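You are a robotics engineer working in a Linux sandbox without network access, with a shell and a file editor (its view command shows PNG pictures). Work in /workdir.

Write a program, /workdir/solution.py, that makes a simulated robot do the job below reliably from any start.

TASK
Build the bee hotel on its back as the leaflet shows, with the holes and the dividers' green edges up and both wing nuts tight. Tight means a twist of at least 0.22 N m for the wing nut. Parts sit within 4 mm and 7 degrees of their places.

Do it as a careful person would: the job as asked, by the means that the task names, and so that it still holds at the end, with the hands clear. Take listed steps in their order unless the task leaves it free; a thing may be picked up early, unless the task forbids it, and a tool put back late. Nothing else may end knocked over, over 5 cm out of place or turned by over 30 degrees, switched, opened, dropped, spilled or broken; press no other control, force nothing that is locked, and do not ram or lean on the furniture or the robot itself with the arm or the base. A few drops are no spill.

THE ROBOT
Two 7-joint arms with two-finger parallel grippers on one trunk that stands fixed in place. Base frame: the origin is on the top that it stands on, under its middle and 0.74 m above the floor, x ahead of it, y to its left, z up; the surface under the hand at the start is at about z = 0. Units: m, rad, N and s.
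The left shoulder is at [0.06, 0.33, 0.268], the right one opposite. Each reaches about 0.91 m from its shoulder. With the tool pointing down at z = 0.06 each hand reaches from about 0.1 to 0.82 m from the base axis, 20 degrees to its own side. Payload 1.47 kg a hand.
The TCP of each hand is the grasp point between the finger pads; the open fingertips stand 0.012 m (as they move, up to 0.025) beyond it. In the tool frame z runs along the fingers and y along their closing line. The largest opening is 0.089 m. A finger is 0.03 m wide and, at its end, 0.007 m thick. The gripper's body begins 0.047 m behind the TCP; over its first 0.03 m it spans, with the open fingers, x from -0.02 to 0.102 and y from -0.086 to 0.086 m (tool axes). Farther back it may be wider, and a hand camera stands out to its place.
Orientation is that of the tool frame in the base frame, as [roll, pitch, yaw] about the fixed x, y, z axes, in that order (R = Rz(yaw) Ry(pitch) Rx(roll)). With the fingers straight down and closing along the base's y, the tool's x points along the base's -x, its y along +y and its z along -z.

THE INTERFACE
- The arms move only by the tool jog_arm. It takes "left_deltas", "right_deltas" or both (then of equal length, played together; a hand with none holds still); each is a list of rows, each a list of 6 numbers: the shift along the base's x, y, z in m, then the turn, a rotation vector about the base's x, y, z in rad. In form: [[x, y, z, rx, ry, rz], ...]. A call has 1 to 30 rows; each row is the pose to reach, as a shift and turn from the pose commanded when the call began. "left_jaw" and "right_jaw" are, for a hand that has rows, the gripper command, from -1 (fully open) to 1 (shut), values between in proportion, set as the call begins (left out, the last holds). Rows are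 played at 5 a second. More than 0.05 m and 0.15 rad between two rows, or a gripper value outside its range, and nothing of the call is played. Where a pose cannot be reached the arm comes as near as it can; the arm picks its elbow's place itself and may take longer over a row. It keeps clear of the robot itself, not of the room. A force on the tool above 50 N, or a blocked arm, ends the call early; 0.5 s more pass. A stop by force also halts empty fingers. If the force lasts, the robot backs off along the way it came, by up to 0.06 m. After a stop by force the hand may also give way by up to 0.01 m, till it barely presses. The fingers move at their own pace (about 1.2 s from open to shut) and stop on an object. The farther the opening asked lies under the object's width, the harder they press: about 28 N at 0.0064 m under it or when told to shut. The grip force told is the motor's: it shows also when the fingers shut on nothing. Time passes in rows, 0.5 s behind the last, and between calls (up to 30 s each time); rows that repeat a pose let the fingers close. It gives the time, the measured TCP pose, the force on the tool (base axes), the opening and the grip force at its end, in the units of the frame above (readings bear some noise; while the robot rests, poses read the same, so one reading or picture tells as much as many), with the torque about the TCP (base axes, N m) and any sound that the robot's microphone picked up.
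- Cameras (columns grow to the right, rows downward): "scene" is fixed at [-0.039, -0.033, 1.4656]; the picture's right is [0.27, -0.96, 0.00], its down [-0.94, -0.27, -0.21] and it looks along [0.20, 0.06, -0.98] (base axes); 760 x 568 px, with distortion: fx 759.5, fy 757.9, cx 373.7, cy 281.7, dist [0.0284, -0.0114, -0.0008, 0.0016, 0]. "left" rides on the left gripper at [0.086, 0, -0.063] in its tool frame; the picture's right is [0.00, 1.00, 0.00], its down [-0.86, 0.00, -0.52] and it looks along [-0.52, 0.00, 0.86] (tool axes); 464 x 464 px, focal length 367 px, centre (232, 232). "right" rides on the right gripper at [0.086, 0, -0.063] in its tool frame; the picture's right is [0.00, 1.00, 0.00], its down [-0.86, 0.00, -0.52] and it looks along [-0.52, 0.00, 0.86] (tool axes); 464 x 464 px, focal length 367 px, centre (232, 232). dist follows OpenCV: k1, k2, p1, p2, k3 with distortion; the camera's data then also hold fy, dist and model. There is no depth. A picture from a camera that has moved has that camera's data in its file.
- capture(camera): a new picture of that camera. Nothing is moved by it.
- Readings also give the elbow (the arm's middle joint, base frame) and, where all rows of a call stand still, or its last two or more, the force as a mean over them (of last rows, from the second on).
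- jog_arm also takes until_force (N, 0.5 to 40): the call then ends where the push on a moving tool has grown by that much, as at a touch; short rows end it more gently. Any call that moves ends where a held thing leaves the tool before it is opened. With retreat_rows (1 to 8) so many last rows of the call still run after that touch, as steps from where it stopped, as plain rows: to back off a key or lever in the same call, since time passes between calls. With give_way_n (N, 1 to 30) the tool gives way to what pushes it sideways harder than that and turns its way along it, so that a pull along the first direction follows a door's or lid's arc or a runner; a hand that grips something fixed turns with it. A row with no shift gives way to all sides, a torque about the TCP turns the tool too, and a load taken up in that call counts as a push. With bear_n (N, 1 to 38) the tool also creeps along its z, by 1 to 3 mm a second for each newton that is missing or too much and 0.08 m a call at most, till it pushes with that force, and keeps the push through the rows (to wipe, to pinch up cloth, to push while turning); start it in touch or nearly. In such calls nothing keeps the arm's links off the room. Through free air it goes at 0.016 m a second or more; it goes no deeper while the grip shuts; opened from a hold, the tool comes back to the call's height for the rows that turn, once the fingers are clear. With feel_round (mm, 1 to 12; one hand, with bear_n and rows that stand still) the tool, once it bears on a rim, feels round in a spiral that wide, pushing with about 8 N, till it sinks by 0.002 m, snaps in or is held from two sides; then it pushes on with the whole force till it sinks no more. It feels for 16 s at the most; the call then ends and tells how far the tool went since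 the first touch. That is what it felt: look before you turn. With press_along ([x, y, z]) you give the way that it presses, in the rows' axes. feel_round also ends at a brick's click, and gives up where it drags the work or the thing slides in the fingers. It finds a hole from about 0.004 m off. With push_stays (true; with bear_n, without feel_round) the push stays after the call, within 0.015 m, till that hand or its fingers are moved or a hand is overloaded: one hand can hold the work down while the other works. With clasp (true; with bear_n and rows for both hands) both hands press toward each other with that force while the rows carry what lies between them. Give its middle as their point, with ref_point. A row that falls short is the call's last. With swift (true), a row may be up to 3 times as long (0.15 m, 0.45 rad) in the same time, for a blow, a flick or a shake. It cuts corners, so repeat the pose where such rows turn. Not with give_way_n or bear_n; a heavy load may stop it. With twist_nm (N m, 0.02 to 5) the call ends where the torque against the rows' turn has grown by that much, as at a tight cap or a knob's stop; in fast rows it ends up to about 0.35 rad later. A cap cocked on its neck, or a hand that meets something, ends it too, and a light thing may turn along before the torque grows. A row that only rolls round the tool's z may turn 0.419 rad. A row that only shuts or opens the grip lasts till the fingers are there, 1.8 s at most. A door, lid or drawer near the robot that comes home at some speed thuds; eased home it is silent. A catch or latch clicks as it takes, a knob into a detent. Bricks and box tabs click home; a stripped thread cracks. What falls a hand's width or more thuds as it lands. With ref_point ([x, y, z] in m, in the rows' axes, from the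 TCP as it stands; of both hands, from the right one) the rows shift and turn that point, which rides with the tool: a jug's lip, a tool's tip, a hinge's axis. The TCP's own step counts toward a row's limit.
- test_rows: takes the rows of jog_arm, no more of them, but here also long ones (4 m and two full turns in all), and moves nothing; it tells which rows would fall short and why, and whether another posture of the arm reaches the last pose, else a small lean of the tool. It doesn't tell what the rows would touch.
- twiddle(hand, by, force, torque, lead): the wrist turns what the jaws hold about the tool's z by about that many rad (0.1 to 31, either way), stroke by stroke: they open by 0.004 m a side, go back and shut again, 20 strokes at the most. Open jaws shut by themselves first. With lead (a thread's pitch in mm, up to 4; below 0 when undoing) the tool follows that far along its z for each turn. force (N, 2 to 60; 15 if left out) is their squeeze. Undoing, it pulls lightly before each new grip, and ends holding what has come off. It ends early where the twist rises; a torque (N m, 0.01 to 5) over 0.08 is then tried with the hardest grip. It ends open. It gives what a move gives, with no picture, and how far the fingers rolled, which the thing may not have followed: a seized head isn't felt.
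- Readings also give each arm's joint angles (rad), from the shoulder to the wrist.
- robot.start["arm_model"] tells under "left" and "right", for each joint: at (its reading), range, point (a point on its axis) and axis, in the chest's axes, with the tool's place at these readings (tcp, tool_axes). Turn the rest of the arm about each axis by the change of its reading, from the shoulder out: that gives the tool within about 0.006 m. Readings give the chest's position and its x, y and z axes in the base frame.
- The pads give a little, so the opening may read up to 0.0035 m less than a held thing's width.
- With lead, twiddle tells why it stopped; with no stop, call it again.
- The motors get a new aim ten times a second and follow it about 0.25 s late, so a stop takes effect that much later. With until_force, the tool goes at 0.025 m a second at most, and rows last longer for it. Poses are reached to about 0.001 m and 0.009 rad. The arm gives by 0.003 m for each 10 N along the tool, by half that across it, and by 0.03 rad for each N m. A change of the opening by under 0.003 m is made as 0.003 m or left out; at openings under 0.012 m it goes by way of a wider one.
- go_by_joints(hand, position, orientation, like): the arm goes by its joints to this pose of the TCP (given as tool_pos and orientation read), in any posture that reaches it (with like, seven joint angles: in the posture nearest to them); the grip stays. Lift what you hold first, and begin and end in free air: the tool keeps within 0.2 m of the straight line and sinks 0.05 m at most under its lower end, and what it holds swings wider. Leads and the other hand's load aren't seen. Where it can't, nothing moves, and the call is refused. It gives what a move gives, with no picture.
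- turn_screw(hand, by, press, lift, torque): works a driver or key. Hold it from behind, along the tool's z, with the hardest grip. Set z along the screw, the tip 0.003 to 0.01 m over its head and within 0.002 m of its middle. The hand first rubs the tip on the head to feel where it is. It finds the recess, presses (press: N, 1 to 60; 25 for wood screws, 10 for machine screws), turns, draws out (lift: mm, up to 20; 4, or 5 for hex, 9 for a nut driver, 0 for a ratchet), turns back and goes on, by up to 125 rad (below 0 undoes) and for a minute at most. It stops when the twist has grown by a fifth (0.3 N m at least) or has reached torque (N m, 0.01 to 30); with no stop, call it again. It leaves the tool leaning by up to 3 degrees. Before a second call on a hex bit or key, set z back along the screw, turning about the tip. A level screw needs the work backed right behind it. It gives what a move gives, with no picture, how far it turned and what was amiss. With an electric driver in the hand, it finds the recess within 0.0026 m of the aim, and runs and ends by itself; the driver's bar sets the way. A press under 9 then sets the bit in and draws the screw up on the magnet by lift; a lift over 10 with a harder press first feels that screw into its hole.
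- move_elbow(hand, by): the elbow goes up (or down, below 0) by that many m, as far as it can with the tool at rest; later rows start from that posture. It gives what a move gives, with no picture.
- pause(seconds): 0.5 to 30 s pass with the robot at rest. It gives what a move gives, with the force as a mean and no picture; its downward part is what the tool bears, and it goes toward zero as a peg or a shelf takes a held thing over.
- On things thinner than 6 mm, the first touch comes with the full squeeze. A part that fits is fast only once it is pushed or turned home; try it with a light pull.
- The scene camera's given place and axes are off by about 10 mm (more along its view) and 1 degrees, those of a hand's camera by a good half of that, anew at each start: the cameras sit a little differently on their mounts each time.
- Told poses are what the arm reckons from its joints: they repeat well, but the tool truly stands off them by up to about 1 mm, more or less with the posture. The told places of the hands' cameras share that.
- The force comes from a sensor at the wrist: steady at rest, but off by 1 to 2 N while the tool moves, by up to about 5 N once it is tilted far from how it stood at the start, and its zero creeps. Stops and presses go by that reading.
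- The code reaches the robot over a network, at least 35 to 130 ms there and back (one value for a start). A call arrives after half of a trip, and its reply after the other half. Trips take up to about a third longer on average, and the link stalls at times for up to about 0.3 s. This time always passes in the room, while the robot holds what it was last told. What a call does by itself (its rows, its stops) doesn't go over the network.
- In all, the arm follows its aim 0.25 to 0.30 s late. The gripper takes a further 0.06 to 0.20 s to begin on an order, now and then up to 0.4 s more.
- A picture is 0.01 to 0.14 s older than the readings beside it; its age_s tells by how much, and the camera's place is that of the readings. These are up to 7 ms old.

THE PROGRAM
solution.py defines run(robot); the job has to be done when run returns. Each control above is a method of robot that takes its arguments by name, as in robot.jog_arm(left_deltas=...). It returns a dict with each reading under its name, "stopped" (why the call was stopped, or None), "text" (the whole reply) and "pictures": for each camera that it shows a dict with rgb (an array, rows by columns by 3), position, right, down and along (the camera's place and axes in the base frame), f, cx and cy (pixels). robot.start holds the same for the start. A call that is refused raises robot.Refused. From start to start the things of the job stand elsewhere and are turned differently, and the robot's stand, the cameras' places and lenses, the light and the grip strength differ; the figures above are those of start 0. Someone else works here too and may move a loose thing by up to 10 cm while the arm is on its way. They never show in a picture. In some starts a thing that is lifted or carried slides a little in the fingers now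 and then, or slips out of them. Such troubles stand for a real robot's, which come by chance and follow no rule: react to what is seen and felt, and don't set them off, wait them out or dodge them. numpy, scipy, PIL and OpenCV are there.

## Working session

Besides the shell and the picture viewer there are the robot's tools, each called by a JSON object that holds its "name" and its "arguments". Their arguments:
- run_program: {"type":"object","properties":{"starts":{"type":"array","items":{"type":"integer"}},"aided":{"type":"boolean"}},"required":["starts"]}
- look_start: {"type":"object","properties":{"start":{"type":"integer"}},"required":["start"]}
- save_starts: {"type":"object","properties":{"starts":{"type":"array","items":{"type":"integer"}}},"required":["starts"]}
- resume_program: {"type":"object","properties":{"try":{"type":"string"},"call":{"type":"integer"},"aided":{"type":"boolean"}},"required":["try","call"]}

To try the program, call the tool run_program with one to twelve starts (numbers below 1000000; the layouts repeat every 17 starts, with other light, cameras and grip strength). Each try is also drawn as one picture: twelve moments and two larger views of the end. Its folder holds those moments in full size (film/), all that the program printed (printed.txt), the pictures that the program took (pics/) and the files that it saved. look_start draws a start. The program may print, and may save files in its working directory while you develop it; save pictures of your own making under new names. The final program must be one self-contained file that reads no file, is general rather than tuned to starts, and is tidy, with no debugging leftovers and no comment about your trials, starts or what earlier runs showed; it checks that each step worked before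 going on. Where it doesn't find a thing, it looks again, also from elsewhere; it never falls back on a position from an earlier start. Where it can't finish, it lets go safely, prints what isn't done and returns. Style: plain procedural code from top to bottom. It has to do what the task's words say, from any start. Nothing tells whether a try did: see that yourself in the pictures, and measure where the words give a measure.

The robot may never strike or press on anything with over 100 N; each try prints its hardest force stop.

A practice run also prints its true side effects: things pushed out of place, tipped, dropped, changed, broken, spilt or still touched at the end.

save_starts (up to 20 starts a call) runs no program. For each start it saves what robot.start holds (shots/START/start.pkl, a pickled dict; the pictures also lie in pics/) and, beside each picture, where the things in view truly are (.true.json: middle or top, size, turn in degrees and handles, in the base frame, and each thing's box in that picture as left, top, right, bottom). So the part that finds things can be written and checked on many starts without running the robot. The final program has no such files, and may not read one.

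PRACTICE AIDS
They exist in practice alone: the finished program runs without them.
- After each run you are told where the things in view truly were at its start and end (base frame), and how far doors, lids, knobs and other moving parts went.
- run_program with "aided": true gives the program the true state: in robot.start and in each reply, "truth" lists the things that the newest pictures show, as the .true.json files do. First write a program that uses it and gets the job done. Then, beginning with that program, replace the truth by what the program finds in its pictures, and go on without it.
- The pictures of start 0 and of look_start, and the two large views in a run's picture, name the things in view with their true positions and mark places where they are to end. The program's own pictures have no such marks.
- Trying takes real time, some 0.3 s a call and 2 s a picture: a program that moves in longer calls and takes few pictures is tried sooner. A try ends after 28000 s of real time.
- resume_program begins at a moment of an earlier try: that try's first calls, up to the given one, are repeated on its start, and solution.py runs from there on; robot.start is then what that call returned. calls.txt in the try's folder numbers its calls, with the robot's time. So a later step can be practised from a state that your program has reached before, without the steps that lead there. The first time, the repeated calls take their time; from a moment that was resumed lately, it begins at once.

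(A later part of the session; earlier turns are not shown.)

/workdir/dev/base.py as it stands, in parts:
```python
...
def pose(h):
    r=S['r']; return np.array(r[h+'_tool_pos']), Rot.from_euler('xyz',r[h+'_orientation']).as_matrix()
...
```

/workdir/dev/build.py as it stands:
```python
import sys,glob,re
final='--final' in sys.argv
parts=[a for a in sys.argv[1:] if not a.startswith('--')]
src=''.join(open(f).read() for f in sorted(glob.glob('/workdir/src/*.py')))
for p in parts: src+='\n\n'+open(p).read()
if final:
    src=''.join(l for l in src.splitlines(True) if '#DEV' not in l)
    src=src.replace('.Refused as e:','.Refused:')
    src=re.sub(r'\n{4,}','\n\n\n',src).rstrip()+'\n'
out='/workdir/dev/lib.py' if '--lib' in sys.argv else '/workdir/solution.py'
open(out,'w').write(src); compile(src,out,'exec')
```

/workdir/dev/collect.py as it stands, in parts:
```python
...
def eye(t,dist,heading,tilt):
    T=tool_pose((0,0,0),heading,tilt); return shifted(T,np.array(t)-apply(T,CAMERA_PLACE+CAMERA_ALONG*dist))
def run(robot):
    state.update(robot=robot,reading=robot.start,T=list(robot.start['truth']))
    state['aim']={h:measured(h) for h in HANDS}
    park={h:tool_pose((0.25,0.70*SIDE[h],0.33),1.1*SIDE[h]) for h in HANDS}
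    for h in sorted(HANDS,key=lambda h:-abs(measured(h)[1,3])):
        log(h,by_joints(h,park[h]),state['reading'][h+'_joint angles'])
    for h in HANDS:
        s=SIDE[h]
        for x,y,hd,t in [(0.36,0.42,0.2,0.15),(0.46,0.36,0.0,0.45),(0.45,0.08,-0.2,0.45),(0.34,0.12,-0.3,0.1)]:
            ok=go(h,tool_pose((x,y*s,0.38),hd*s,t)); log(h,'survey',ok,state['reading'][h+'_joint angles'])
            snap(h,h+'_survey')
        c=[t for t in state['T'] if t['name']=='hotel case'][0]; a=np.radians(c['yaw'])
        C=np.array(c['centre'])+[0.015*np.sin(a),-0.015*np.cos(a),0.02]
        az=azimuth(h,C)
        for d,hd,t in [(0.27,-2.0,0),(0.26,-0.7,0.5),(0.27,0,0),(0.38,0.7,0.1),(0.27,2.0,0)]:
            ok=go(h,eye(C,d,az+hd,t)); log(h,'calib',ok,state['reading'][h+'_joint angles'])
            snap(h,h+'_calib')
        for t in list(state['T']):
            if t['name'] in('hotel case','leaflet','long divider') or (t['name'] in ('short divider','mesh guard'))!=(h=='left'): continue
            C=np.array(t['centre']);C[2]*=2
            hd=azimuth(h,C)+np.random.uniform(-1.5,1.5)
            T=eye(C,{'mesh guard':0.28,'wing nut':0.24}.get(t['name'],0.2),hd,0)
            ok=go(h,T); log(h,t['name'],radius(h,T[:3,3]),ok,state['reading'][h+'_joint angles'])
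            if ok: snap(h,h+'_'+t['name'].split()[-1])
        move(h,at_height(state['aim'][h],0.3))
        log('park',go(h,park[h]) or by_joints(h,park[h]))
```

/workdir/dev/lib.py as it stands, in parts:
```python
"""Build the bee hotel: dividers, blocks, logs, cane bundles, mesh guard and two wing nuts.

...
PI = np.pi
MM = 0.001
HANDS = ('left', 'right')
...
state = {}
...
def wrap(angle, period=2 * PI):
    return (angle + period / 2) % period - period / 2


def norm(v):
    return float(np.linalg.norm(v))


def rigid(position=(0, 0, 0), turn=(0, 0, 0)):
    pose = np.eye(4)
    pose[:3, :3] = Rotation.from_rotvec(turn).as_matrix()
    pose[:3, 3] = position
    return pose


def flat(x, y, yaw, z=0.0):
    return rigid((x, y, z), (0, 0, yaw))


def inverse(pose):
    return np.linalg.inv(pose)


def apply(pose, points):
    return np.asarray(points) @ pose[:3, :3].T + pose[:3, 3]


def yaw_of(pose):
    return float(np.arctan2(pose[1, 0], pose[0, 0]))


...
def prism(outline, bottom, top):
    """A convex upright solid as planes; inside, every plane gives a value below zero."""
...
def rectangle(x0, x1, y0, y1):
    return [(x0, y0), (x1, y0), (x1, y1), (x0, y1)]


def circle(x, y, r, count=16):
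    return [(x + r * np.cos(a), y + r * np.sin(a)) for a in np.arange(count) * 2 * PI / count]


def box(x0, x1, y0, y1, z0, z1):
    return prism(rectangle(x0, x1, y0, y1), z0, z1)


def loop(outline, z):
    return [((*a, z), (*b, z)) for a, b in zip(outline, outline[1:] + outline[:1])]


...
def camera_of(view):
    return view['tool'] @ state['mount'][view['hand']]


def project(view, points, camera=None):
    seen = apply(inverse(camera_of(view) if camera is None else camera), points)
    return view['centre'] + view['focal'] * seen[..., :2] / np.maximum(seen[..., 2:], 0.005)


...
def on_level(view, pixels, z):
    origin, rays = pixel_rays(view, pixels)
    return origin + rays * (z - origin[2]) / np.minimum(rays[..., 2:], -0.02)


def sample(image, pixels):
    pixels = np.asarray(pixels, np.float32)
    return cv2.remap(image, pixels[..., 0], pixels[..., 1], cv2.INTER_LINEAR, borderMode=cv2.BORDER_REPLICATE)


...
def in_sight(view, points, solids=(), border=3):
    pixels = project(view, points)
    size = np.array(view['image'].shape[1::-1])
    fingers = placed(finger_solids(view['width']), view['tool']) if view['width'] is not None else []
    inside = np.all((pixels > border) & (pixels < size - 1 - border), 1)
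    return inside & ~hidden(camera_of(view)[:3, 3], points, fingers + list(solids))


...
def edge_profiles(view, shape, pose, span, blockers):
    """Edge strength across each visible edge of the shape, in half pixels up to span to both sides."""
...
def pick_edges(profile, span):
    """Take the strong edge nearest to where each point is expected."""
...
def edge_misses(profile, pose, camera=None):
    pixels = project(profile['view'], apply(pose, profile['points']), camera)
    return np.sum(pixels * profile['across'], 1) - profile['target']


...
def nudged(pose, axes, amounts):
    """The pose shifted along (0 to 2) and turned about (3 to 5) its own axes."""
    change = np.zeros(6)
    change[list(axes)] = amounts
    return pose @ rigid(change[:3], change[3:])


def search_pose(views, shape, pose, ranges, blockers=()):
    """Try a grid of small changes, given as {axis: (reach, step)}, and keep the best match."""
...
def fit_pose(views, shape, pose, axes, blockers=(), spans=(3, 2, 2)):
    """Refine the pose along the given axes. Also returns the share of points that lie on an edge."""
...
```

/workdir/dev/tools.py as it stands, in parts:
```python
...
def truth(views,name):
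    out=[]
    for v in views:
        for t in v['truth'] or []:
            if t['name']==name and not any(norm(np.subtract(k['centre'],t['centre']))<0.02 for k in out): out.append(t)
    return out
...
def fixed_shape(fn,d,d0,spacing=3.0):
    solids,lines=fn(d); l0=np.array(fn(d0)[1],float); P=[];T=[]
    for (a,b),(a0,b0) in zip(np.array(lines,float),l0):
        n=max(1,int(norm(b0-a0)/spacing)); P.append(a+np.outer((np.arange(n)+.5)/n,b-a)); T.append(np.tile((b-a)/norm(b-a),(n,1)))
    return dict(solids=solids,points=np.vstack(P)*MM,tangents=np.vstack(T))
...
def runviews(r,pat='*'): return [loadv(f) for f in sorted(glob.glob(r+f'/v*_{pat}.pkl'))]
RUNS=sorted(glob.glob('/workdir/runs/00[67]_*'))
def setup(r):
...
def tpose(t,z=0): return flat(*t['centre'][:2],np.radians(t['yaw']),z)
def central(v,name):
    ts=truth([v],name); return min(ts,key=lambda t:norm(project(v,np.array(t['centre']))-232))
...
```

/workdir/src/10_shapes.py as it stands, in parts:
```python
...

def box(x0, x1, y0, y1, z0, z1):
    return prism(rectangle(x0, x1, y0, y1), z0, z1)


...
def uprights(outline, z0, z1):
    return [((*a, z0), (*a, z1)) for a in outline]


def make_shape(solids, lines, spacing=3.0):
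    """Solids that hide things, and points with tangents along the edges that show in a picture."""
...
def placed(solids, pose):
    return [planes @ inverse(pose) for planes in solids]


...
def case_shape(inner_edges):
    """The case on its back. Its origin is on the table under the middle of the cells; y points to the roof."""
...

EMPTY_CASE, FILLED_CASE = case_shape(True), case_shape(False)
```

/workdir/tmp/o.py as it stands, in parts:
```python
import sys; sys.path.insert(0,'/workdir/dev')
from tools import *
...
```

View /workdir/tmp/a.png

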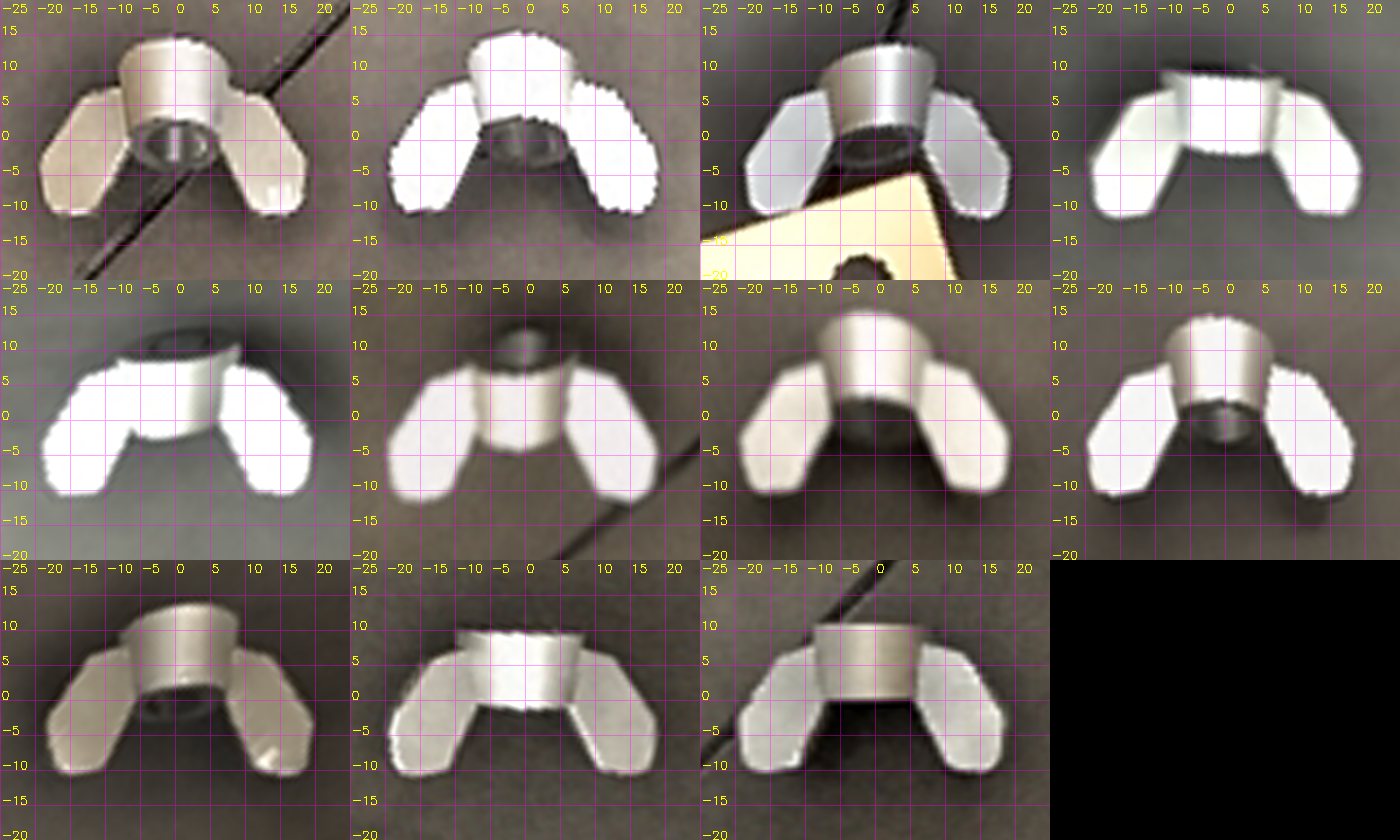

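View /workdir/tmp/b.png

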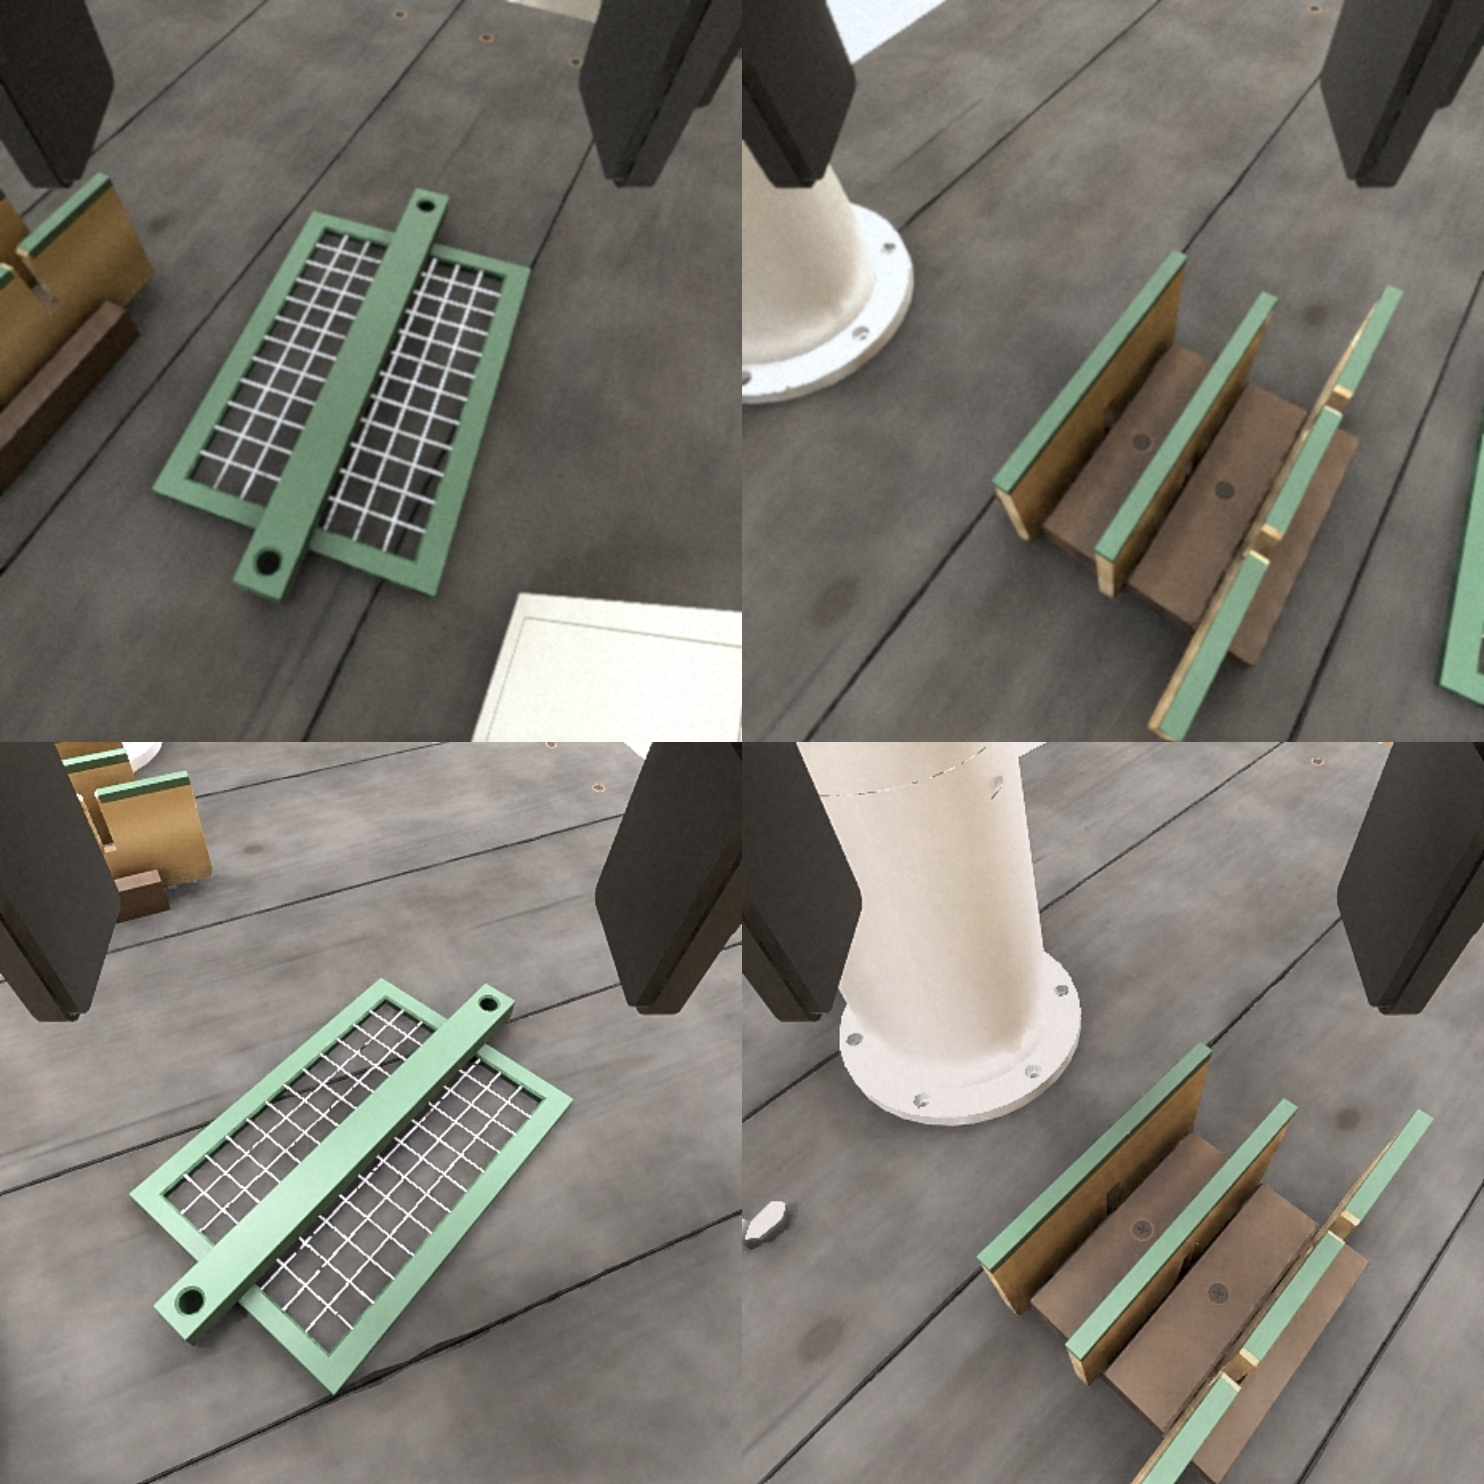

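```bash
cd /workdir; cat > dev/dims4.py <<'E'
import sys; sys.path.insert(0,'/workdir/dev')
from tools import *
def ring(r,n,a0=0): return [(r*np.cos(a),r*np.sin(a)) for a in a0+np.arange(n)*2*PI/n]
def guard(d):
    solids=[box(-d['bx'],d['bx'],-d['by'],d['by'],6,d['bz'])]+[box(-d['ox'],d['ox'],s*d['iy'],s*d['oy'],0,d['fz']) for s in(1,-1)]+[box(s*d['ix'],s*d['ox'],-d['oy'],d['oy'],0,d['fz']) for s in(1,-1)]
    lines=loop(rectangle(-d['bx'],d['bx'],-d['by'],d['by']),d['bz'])+loop(rectangle(-d['ox'],d['ox'],-d['oy'],d['oy']),d['fz'])+loop(rectangle(-d['ix'],d['ix'],-d['iy'],d['iy']),d['fz'])
    for s in(1,-1): lines+=loop(circle(s*d['hx'],0,d['hr'],12),d['hz'])
    return solids,lines
def longd(d):
    lines=[]
    for a,b in((-d['e'],-d['b']),(-d['a'],d['a']),(d['b'],d['e'])): lines+=loop(rectangle(a,b,-d['t'],d['t']),d['z'])
    return [box(-d['e'],d['e'],-d['t'],d['t'],0,d['z'])],lines
def shortd(d):
    return [box(-d['e'],d['e'],-d['t'],d['t'],0,d['z'])],loop(rectangle(-d['e'],d['e'],-d['t'],d['t']),d['z'])
def block(d):
    o=rectangle(-d['w'],d['w'],-d['w'],d['w']); lines=loop(o,65)
    for i in(-1,0,1):
        for j in(-1,0,1): lines+=loop(circle(i*d['p'],j*d['p'],d['r'],8),65)
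    return [prism(o,0,65)],lines
def logg(d):
    lines=loop(circle(0,0,d['w'],36),65)
    for x,y in [(0,0)]+ring(d['p'],6): lines+=loop(circle(x,y,d['r'],8),65)
    return [],lines
def cane(d):
    lines=[]
    for x,y in [(0,0)]+ring(d['p'],6)+ring(d['q'],12): lines+=loop(circle(x,y,d['r'],8),65)
    return [],lines
def nut(d):
    lines=[]
    for s in(1,-1):
        w=[(s*d['x%d'%i],d['y%d'%i]) for i in range(7)]; lines+=loop(w,d['z'])[:-1]
    return [],lines
def run(name,tag,fn,d0,z=0,spacing=2.0,fixed=()):
    data=[]
    for r in RUNS:
        setup(r)
        for v in runviews(r,tag):
            ts=truth([v],name)
            if tag=='divider' and not ts: continue
            for t in (ts if tag=='divider' else [central(v,name)]):
                sh=fixed_shape(fn,d0,d0,spacing)
                p=search_pose([v],sh,tpose(t,z),{0:(.003,.001),1:(.003,.001)})
                p,s=fit_pose([v],sh,p,(0,1,5)); data.append([v,p,dict(state['mount']),t])
    d=dict(d0); keys=[k for k in d if k not in fixed]
    for it in range(4):
        sh=fixed_shape(fn,d,d0,spacing); ds=[fixed_shape(fn,dict(d,**{k:d[k]+.01}),d0,spacing)['points'] for k in keys]
        H=np.eye(len(keys))*.5; g=np.zeros(len(keys)); S=[]
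        for e in data:
            v,p,state['mount'],t=e
            p,s=fit_pose([v],sh,p,(0,1,5),spans=(2,2)); e[1]=p; S.append(s)
            pr=edge_profiles(v,sh,p,2,())
            if pr is None or s<.4: continue
            pick_edges(pr,2); m=edge_misses(pr,p); w=pr['weight']/(1+m**2)**2
            J=np.stack([(edge_misses(dict(pr,points=q[pr['index']]),p)-m)/.01 for q in ds],1)
            K=np.stack([(edge_misses(pr,nudged(p,[a],1e-5))-m)/1e-5 for a in(0,1,5)],1)
            J=J-K@np.linalg.solve(K.T@(K*w[:,None])+np.eye(3),K.T@(J*w[:,None]))
            H+=J.T@(J*w[:,None]); g+=J.T@(w*m)
        for k,x in zip(keys,-np.linalg.solve(H,g)): d[k]+=x
    err=np.array([np.r_[(inverse(tpose(t,z))@p)[:2,3]*1e3,np.degrees(yaw_of(inverse(tpose(t,z))@p))] for v,p,_,t in data])
    print(name,len(data),{k:round(x,2) for k,x in d.items()},'share',np.round([min(S),np.median(S)],2),'err',err.mean(0).round(2),err.std(0).round(2))
run('mesh guard','guard',guard,dict(bx=115,by=10,bz=20,ox=91,oy=65,ix=81,iy=54,fz=6,hx=104,hr=4.7,hz=18.5))
run('long divider','divider',longd,dict(e=84,a=23,b=33,t=3,z=66),.006)
run('short divider','divider',shortd,dict(e=56,t=3,z=66),.006,fixed=['z'])
run('drilled block','block',block,dict(w=23.5,p=13.5,r=3.3))
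run('drilled log','log',logg,dict(w=21.5,p=12.3,r=3.6))
run('cane bundle','bundle',cane,dict(p=9.4,q=18.7,r=2.8))
W=[(8.5,7.3),(12.5,6.2),(18.5,-3),(18.2,-8.5),(15.5,-10.5),(11.3,-10),(7,-2)]
d={'z':9}
for i,(x,y) in enumerate(W): d['x%d'%i]=x; d['y%d'%i]=y
run('wing nut','nut',nut,d,spacing=1.0,fixed=['z'])
E
python3 dev/dims4.py
```

```text
mesh guard 9 {'bx': np.float64(114.96), 'by': np.float64(10.03), 'bz': np.float64(18.83), 'ox': np.float64(90.98), 'oy': np.float64(65.0), 'ix': np.float64(81.36), 'iy': np.float64(53.7), 'fz': np.float64(4.98), 'hx': np.float64(104.0), 'hr': np.float64(4.7), 'hz': np.float64(18.5)} share [0.86 0.94] err [-0.03  0.15 -0.  ] [0.93 0.36 0.33]
long divider 18 {'e': np.float64(84.44), 'a': np.float64(22.78), 'b': np.float64(33.36), 't': np.float64(3.07), 'z': np.float64(64.92)} share [0.91 0.99] err [ 0.23 -0.1   0.  ] [0.34 0.35 0.08]
short divider 36 {'e': np.float64(55.98), 't': np.float64(3.11), 'z': 66} share [0.93 1.  ] err [ 0.2   0.2  -0.03] [0.5  0.42 0.07]
drilled block 17 {'w': np.float64(23.29), 'p': np.float64(13.44), 'r': np.float64(3.47)} share [0.91 0.98] err [0.07 0.04 0.05] [0.58 0.43 0.25]
drilled log 17 {'w': np.float64(21.24), 'p': np.float64(12.17), 'r': np.float64(3.78)} share [1. 1.] err [-0.15 -0.03  0.12] [0.33 0.42 0.25]
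cane bundle 18 {'p': np.float64(9.37), 'q': np.float64(18.53), 'r': np.float64(3.09)} share [1. 1.] err [ 0.08 -0.06 -0.07] [0.43 0.35 0.3 ]
wing nut 16 {'z': 9, 'x0': np.float64(8.57), 'y0': np.float64(7.55), 'x1': np.float64(13.08), 'y1': np.float64(6.1), 'x2': np.float64(18.95), 'y2': np.float64(-2.77), 'x3': np.float64(18.29), 'y3': np.float64(-8.84), 'x4': np.float64(15.97), 'y4': np.float64(-10.62), 'x5': np.float64(10.99), 'y5': np.float64(-9.91), 'x6': np.float64(6.98), 'y6': np.float64(-2.01)} share [1. 1.] err [-0.14 -0.07  0.18] [0.45 0.45 0.3 ]
```

```bash
cd /workdir; python3 - <<'E'
s=open('src/10_shapes.py').read()
s=s.replace('''def box(x0''','''def ring(r, count):
    return circle(0, 0, r, count)


def box(x0''')
s=s.replace('''EMPTY_CASE, FILLED_CASE = case_shape(True), case_shape(False)
''','''def divider_shape(strips):
    end = strips[-1][1]
    lines = [edge for a, b in strips for edge in loop(rectangle(a, b, -3.1, 3.1), 66)]
    return make_shape([box(-end, end, -3, 3, 0, 66)], lines + uprights(rectangle(-end, end, -3, 3), 20, 62), 2.0)


def insert_shape(outline, rim, holes, r):
    lines = [edge for x, y in holes for edge in loop(circle(x, y, r, 8), 65)]
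    return make_shape([prism(outline, 0, 65)], lines + loop(rim, 65))


def guard_shape():
    solids = [box(-115, 115, -10, 10, 5, 17.5)]
    lines = loop(BAR, 19.5) + loop(FRAME, 5.5) + loop(WINDOW, 5.5)
    for s in (1, -1):
        solids += [box(-91, 91, s * 54, s * 65, 0, 5.5), box(s * 81.5, s * 91, -65, 65, 0, 5.5)]
        lines += 2 * loop(circle(s * 104, 0, 4.7, 12), 18)
    return make_shape(solids, lines)


def nut_shape(face):
    """A standing wing nut with its wings along x; face is the y of the wing faces that are seen."""
    lines = [((s * a[0], face, a[1]), (s * b[0], face, b[1])) for s in (1, -1) for a, b in zip(WING, WING[1:])]
    return make_shape([prism(ring(6.3, 12), 0, 11)], lines + (loop(ring(6.6, 16), 11) if face == 0 else []), 1.0)


def moved_shape(shape, pose):
    return {'solids': placed(shape['solids'], pose), 'points': apply(pose, shape['points']),
            'tangents': shape['tangents'] @ pose[:3, :3].T}


EMPTY_CASE, FILLED_CASE = case_shape(True), case_shape(False)
BAR, FRAME, WINDOW = rectangle(-115, 115, -10, 10), rectangle(-91, 91, -65, 65), rectangle(-81.4, 81.4, -53.7, 53.7)
LONG_STRIPS, SHORT_STRIPS = [(-84.2, -33.3), (-22.8, 22.8), (33.3, 84.2)], [(-56, 56)]
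SQUARE = rectangle(-23.4, 23.4, -23.4, 23.4)
BLOCK_HOLES = [(x, y) for x in (-13.45, 0, 13.45) for y in (-13.45, 0, 13.45)]
LOG_HOLES = [(0, 0)] + ring(12.17, 6)
CANES = [(0, 0)] + ring(9.37, 6) + ring(18.53, 12)
WING = [(8.6, 3.0), (13.1, 4.4), (18.9, 13.3), (18.3, 19.3), (16, 21.1), (11, 20.4), (7, 12.5)]
LAID_DOWN = rigid((0, 10.5 * MM, 8 * MM), (PI / 2, 0, 0))
ROOF = [(0, 128.5), (111, 66), (105, 57), (0, 116), (-105, 57), (-111, 66)]
NUT_OUTLINE = [(s * x, 10.5 - z) for s in (1, -1) for x, z in ([(8, 0)] + WING)[::s]]

# For each kind of thing: its shape, its bulk, how it repeats when turned, where it stands, and the pattern that it
# shows from above at the given level: outlines with the value that the named channel has inside them.
KINDS = {
    'case': {'shape': FILLED_CASE, 'period': 2 * PI, 'foot': 0, 'level': 78, 'channel': 'red', 'pixel': 4, 'turns': 60,
             'bulk': FILLED_CASE['solids'] + [box(-93, 93, -65, 65, 0, 74)],
             'pattern': [(rectangle(-125, 125, -65, 145), 0), (ROOF, 1)]},
    'leaflet': {'shape': None, 'period': 2 * PI, 'foot': 0, 'level': 0, 'channel': 'paper', 'pixel': 5, 'turns': 120,
                'bulk': [np.vstack([box(-215, 215, -5, 210, 0, 275), [0, -0.81, 0.587, -0.008]])],
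                'pattern': [(rectangle(-240, 240, -30, 20), 0), (rectangle(-213, 213, 0, 20), 1)]},
    'guard': {'shape': guard_shape(), 'period': PI, 'foot': 0, 'level': 9, 'channel': 'green', 'pixel': 3, 'turns': 36,
              'bulk': [prism(FRAME, 0, 6), prism(BAR, 6, 20)],
              'pattern': [(rectangle(-125, 125, -78, 78), 0), (FRAME, 1), (WINDOW, 0), (BAR, 1)]},
    'long divider': {'shape': divider_shape(LONG_STRIPS), 'period': PI, 'foot': 6, 'level': 72, 'channel': 'green',
                     'pixel': 2, 'turns': 72, 'bulk': [box(-84, 84, -3, 3, 0, 66)],
                     'pattern': [(rectangle(-100, 100, -13, 13), 0)] + [(rectangle(*s, -4, 4), 1) for s in LONG_STRIPS]},
    'short divider': {'shape': divider_shape(SHORT_STRIPS), 'period': PI, 'foot': 6, 'level': 72, 'channel': 'green',
                      'pixel': 2, 'turns': 72, 'bulk': [box(-56, 56, -3, 3, 0, 66)],
                      'pattern': [(rectangle(-84, 84, -13, 13), 0), (rectangle(-56, 56, -4, 4), 1)]},
    'block': {'shape': insert_shape(SQUARE, SQUARE, BLOCK_HOLES, 3.47), 'period': PI / 2, 'foot': 0, 'level': 65,
              'channel': 'light', 'pixel': 1.25, 'turns': 12, 'bulk': [prism(SQUARE, 0, 65)],
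              'pattern': [(rectangle(-21, 21, -21, 21), 1)] + [(circle(*h, 3.5), 0) for h in BLOCK_HOLES]},
    'log': {'shape': insert_shape(ring(23.5, 16), ring(21.24, 36), LOG_HOLES, 3.78), 'period': PI / 3, 'foot': 0,
            'level': 65, 'channel': 'light', 'pixel': 1.25, 'turns': 8, 'bulk': [prism(ring(23.5, 12), 0, 65)],
            'pattern': [(ring(24, 24), 0), (ring(21.3, 24), 1)] + [(circle(*h, 3.8), 0) for h in LOG_HOLES]},
    'cane bundle': {'shape': insert_shape(ring(23.5, 16), [], CANES, 3.09), 'period': PI / 3, 'foot': 0, 'level': 65,
                    'channel': 'light', 'pixel': 1.25, 'turns': 12, 'bulk': [prism(ring(23.5, 12), 0, 65)],
                    'pattern': [(ring(22, 24), 0.5)] + [(circle(*h, r), v) for r, v in ((4.7, 1), (3, 0)) for h in CANES]},
    'lying nut': {'shape': moved_shape(nut_shape(1), LAID_DOWN), 'period': 2 * PI, 'foot': 0, 'level': 9,
                  'channel': 'metal', 'pixel': 1.5, 'turns': 30, 'bulk': [box(-19, 19, -11, 11, 0, 16)],
                  'pattern': [(ring(27, 24), 0), (NUT_OUTLINE, 1)]},
    'standing nut': {'shape': nut_shape(0), 'period': PI, 'foot': 0, 'level': 12, 'channel': 'metal', 'pixel': 1.5,
                     'turns': 15, 'bulk': [box(-19, 19, -8, 8, 0, 21)],
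                     'pattern': [(ring(27, 24), 0), (rectangle(-18, 18, -4, 4), 1), (ring(7, 12), 1)]},
}
''')
open('src/10_shapes.py','w').write(s)
E
cat > src/25_find.py <<'E'
# ---------------------------------------------------------------- finding things

def table_colour(view):
    """The colour of the bare table, which is darker than all that stands on it."""
    grid = np.stack(np.meshgrid(np.arange(0.05, 0.7, 0.008), np.arange(-0.58, 0.58, 0.008), [0.0]), -1).reshape(-1, 3)
    grid = grid[in_sight(view, grid)]
    if len(grid) < 50:
        return np.median(view['image'], (0, 1)) + 1
    colours = sample(view['image'], project(view, grid)[None])[0]
    order = np.argsort(colours.sum(1))
    return np.median(colours[order[len(order) // 10:len(order) * 4 // 10]], 0) + 1


def channel(view, name):
    """A picture of how red, green, light, papery or metallic each pixel is."""
    if 'balanced' not in view:
        table = table_colour(view)
        cast = state['cast'].get(view['hand'], table / table.mean())
        view['balanced'] = (view['image'] / cast / table.mean()).astype(np.float32)
    red, green, blue = cv2.split(view['balanced'])
    light = (red + green + blue) / 3
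    redness, yellowness = (red - green) / (red + green + 0.3), (green - blue) / (green + blue + 0.3)
    colourless = np.clip((0.16 - np.hypot(redness, yellowness)) / 0.07, 0, 1)
    if name == 'red':
        return np.clip((redness - 0.5 * yellowness - 0.07) / 0.08, 0, 1)
    if name == 'green':
        return np.clip((-redness - 0.03) / 0.06, 0, 1)
    if name == 'paper':
        return np.clip((light - 1.7) / 0.4, 0, 1) * colourless
    if name == 'metal':
        return np.clip((light - 1.25) / 0.6, 0, 1) * colourless
    return light / 2


def templates(kind):
    """The kind's pattern at each turn: (yaw, mask, values with a mean of zero and a length of one)."""
    if 'templates' not in kind:
        kind['templates'] = []
        half = int(max(norm(p) for p in kind['pattern'][0][0]) / kind['pixel']) + 1
        size = 2 * half + 1
        for yaw in np.arange(kind['turns']) * kind['period'] / kind['turns']:
            fine = np.zeros((4 * size, 4 * size, 2), np.float32)
            for outline, value in kind['pattern']:
                corners = np.array(outline) @ flat(0, 0, yaw)[:2, :2].T / kind['pixel']
                cv2.fillPoly(fine, [np.rint(((corners + half) * 4 + 1.5) * 16).astype(np.int32)], (1, value), shift=4)
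            cover, values = cv2.split(cv2.resize(fine, (size, size), interpolation=cv2.INTER_AREA))
            mask = (cover > 0.9).astype(np.float32)
            values = cv2.GaussianBlur(values, (0, 0), 0.7) / (cv2.GaussianBlur(cover, (0, 0), 0.7) + 1e-6)
            values = (values - np.average(values, weights=mask)) * mask
            kind['templates'].append((yaw, mask, values / np.linalg.norm(values)))
    return kind['templates']


def matches(view, name, near=None, reach=0.13, foot=None, least=0.4):
    """Poses at which the picture looks like this kind of thing from above, as (score, pose), the best first."""
    kind = KINDS[name]
    foot = kind['foot'] * MM if foot is None else foot
    level, pixel = foot + (kind['level'] - kind['foot']) * MM, kind['pixel'] * MM
    margin = len(templates(kind)[0][1]) * pixel / 2
    corners = on_level(view, [(0, 0), (463, 0), (0, 463), (463, 463)], level)[:, :2]
    low, high = np.maximum(corners.min(0), (-0.05, -0.72)), np.minimum(corners.max(0), (0.85, 0.72))
    if near is not None:
        low, high = np.maximum(low, near[:2] - reach - margin), np.minimum(high, near[:2] + reach + margin)
    if np.any(high - low < 0.03):
        return []
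    grid = np.stack(np.meshgrid(np.arange(low[0], high[0], pixel), np.arange(low[1], high[1], pixel), [level]), -1)[:, :, 0]
    coarse = grid[::3, ::3]
    seen = in_sight(view, coarse.reshape(-1, 3)).reshape(coarse.shape[:2]).astype(np.float32)
    seen = cv2.resize(seen, grid.shape[1::-1])
    blur = max(0.3, 0.4 * pixel * view['focal'] / (camera_of(view)[2, 3] - level))
    plan = (sample(cv2.GaussianBlur(channel(view, kind['channel']), (0, 0), blur), project(view, grid)) * seen).astype(np.float32)
    best, yaws = np.full(plan.shape, -1.0), np.zeros(plan.shape)
    for yaw, mask, values in templates(kind):
        product, total, squares = (cv2.filter2D(a, -1, b, borderType=cv2.BORDER_CONSTANT)
                                   for a, b in ((plan, values), (plan, mask), (plan * plan, mask)))
        score = product / np.sqrt(np.maximum(squares - total ** 2 / mask.sum(), 0) + mask.sum() * 0.07 ** 2)
        yaws[score > best] = yaw
        best = np.maximum(best, score)
    if near is not None:
        best[np.linalg.norm(grid[..., :2] - near[:2], axis=2) > reach] = -1
    found = []
    while best.max() > least and len(found) < 6:
        at = np.unravel_index(best.argmax(), best.shape)
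        found.append((float(best[at]), flat(*grid[at][:2], yaws[at], foot)))
        best[np.linalg.norm(grid - grid[at], axis=2) < 0.028] = -1
    return found


E
cat > tmp/o.py <<'E'
import sys; sys.path.insert(0,'/workdir/dev')
from tools import *
NAMES={'case':'hotel case','guard':'mesh guard','long divider':0,'short divider':0,'block':'drilled block','log':'drilled log','cane bundle':0,'lying nut':'wing nut','leaflet':0}
def tp(k,t):
    p=tpose(t,KINDS[k]['foot']*MM)
    return p@rigid((0,-.031,0)) if k=='case' else p@rigid((0,-.096,0)) if k=='leaflet' else p
res={k:([],[],[]) for k in NAMES}; T={k:0 for k in NAMES}
for r in RUNS:
    setup(r); vs=runviews(r,'survey'); allv=runviews(r)
    state['cast']={}
    for h in HANDS:
        c=np.median([(lambda t:t/t.mean())(table_colour(v)) for v in vs if v['hand']==h],0); state['cast'][h]=c
    for k,n in NAMES.items():
        ts=[tp(k,t) for t in truth(vs,n or k)]; best=[0]*len(ts)
        for v in vs:
            t0=time.time(); ms=matches(v,k,least=.3); T[k]+=time.time()-t0
            for sc,p in ms:
                sh=0
                if KINDS[k]['shape']:
                    q=search_pose([v],KINDS[k]['shape'],p,{0:(.006,.001),1:(.006,.001),5:(.06,.015)}); p,sh=fit_pose([v],KINDS[k]['shape'],q,(0,1,5))
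                d=[norm((p-t)[:2,3])+abs(wrap(yaw_of(p)-yaw_of(t),KINDS[k]['period']))*.02 for t in ts]
                if d and min(d)<(.012 if k!='leaflet' else .03): res[k][0].append((sc,sh)); i=int(np.argmin(d)); best[i]=max(best[i],sc)
                else: res[k][1].append((round(sc,2),round(sh,2),v['file'][14:30],np.round(p[:2,3],2).tolist(),round(min(d+[9]),3)))
        res[k][2].extend(best)
for k,(a,b,c) in res.items():
    a=np.array(a); print(k,'t',round(T[k]/72,2),'true n',len(a),'score q',np.percentile(a[:,0],[5,25,50]).round(2),'share q',np.percentile(a[:,1],[5,25,50]).round(2),'worst best',np.sort(c)[:4].round(2))
    for x in sorted(b,key=lambda x:-x[0]-x[1])[:4]: print('     ',x)
E
python3 dev/build.py --lib; time python3 tmp/o.py
```

```text
case t 0.32 true n 25 score q [0.55 0.72 0.82] share q [0.32 0.88 0.91] worst best [0.81 0.86 0.87 0.87]
      (0.55, 0.53, '007_start2/v054_', [0.52, 0.02], 0.276)
      (0.61, 0.42, '007_start8/v014_', [0.51, 0.1], 0.277)
      (0.62, 0.39, '007_start7/v011_', [0.26, 0.06], 0.033)
      (0.54, 0.46, '006_start0/v014_', [0.56, -0.06], 0.257)
guard t 0.28 true n 26 score q [0.38 0.54 0.85] share q [0.9  0.91 0.94] worst best [0.84 0.88 0.88 0.88]
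      (0.57, 0.78, '007_start2/v014_', [0.43, 0.3], 0.038)
      (0.52, 0.76, '007_start2/v011_', [0.43, 0.29], 0.025)
      (0.56, 0.71, '006_start0/v008_', [0.45, 0.46], 0.026)
      (0.58, 0.69, '007_start1/v008_', [0.51, 0.37], 0.027)
long divider t 0.78 true n 29 score q [0.62 0.82 0.93] share q [0.88 0.9  0.93] worst best [0.93 0.94 0.94 0.95]
      (0.67, 0.89, '007_start1/v014_', [0.23, 0.33], 0.047)
      (0.67, 0.87, '007_start1/v014_', [0.19, 0.33], 0.081)
      (0.66, 0.86, '006_start0/v014_', [0.28, 0.38], 0.045)
      (0.67, 0.83, '007_start6/v014_', [0.28, 0.38], 0.047)
short divider t 0.74 true n 51 score q [0.83 0.95 0.96] share q [0.88 0.93 0.95] worst best [0.95 0.96 0.96 0.96]
      (0.81, 0.98, '007_start1/v011_', [0.27, 0.27], 0.048)
      (0.79, 0.9, '007_start1/v005_', [0.27, 0.27], 0.047)
      (0.8, 0.89, '007_start1/v008_', [0.27, 0.33], 0.047)
      (0.72, 0.97, '007_start2/v005_', [0.32, 0.18], 0.047)
block t 0.44 true n 42 score q [0.77 0.85 0.87] share q [0.98 0.99 1.  ] worst best [0.77 0.83 0.84 0.86]
      (0.57, 0.68, '007_start4/v008_', [0.47, 0.45], 0.537)
      (0.55, 0.69, '007_start4/v008_', [0.52, 0.34], 0.438)
      (0.56, 0.66, '007_start2/v011_', [0.47, 0.29], 0.8)
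      (0.57, 0.65, '007_start2/v011_', [0.41, 0.19], 0.684)
log t 0.29 true n 47 score q [0.37 0.9  0.92] share q [0.99 1.   1.  ] worst best [0.9  0.92 0.92 0.92]
      (0.33, 0.57, '006_start0/v044_', [0.35, -0.22], 0.013)
      (0.36, 0.53, '007_start2/v011_', [0.47, 0.22], 0.419)
      (0.32, 0.55, '007_start2/v011_', [0.41, 0.2], 0.356)
      (0.33, 0.54, '007_start2/v014_', [0.4, 0.25], 0.385)
cane bundle t 0.39 true n 44 score q [0.5  0.74 0.77] share q [0.99 1.   1.  ] worst best [0.74 0.74 0.75 0.75]
      (0.3, 0.57, '007_start4/v053_', [0.48, -0.27], 0.018)
lying nut t 0.74 true n 54 score q [0.84 0.89 0.92] share q [1. 1. 1.] worst best [0.83 0.88 0.89 0.9 ]
      (0.82, 0.76, '007_start5/v008_', [0.34, 0.07], 0.404)
      (0.8, 0.72, '007_start1/v047_', [0.17, -0.38], 0.422)
      (0.78, 0.64, '007_start5/v047_', [0.58, -0.08], 0.324)
      (0.7, 0.71, '007_start3/v011_', [0.3, -0.04], 0.215)
leaflet t 0.58 true n 25 score q [0.65 0.73 0.8 ] share q [0. 0. 0.] worst best [0.78 0.8  0.82 0.83]
      (0.9, 0, '007_start6/v044_', [0.25, -0.69], 0.909)
      (0.89, 0, '007_start3/v044_', [0.24, -0.69], 0.971)
      (0.89, 0, '007_start6/v044_', [0.26, -0.6], 0.827)
      (0.88, 0, '007_start1/v050_', [0.75, -0.08], 0.322)
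real	5m50.877s
user	6m19.295s
sys	0m0.766s
```

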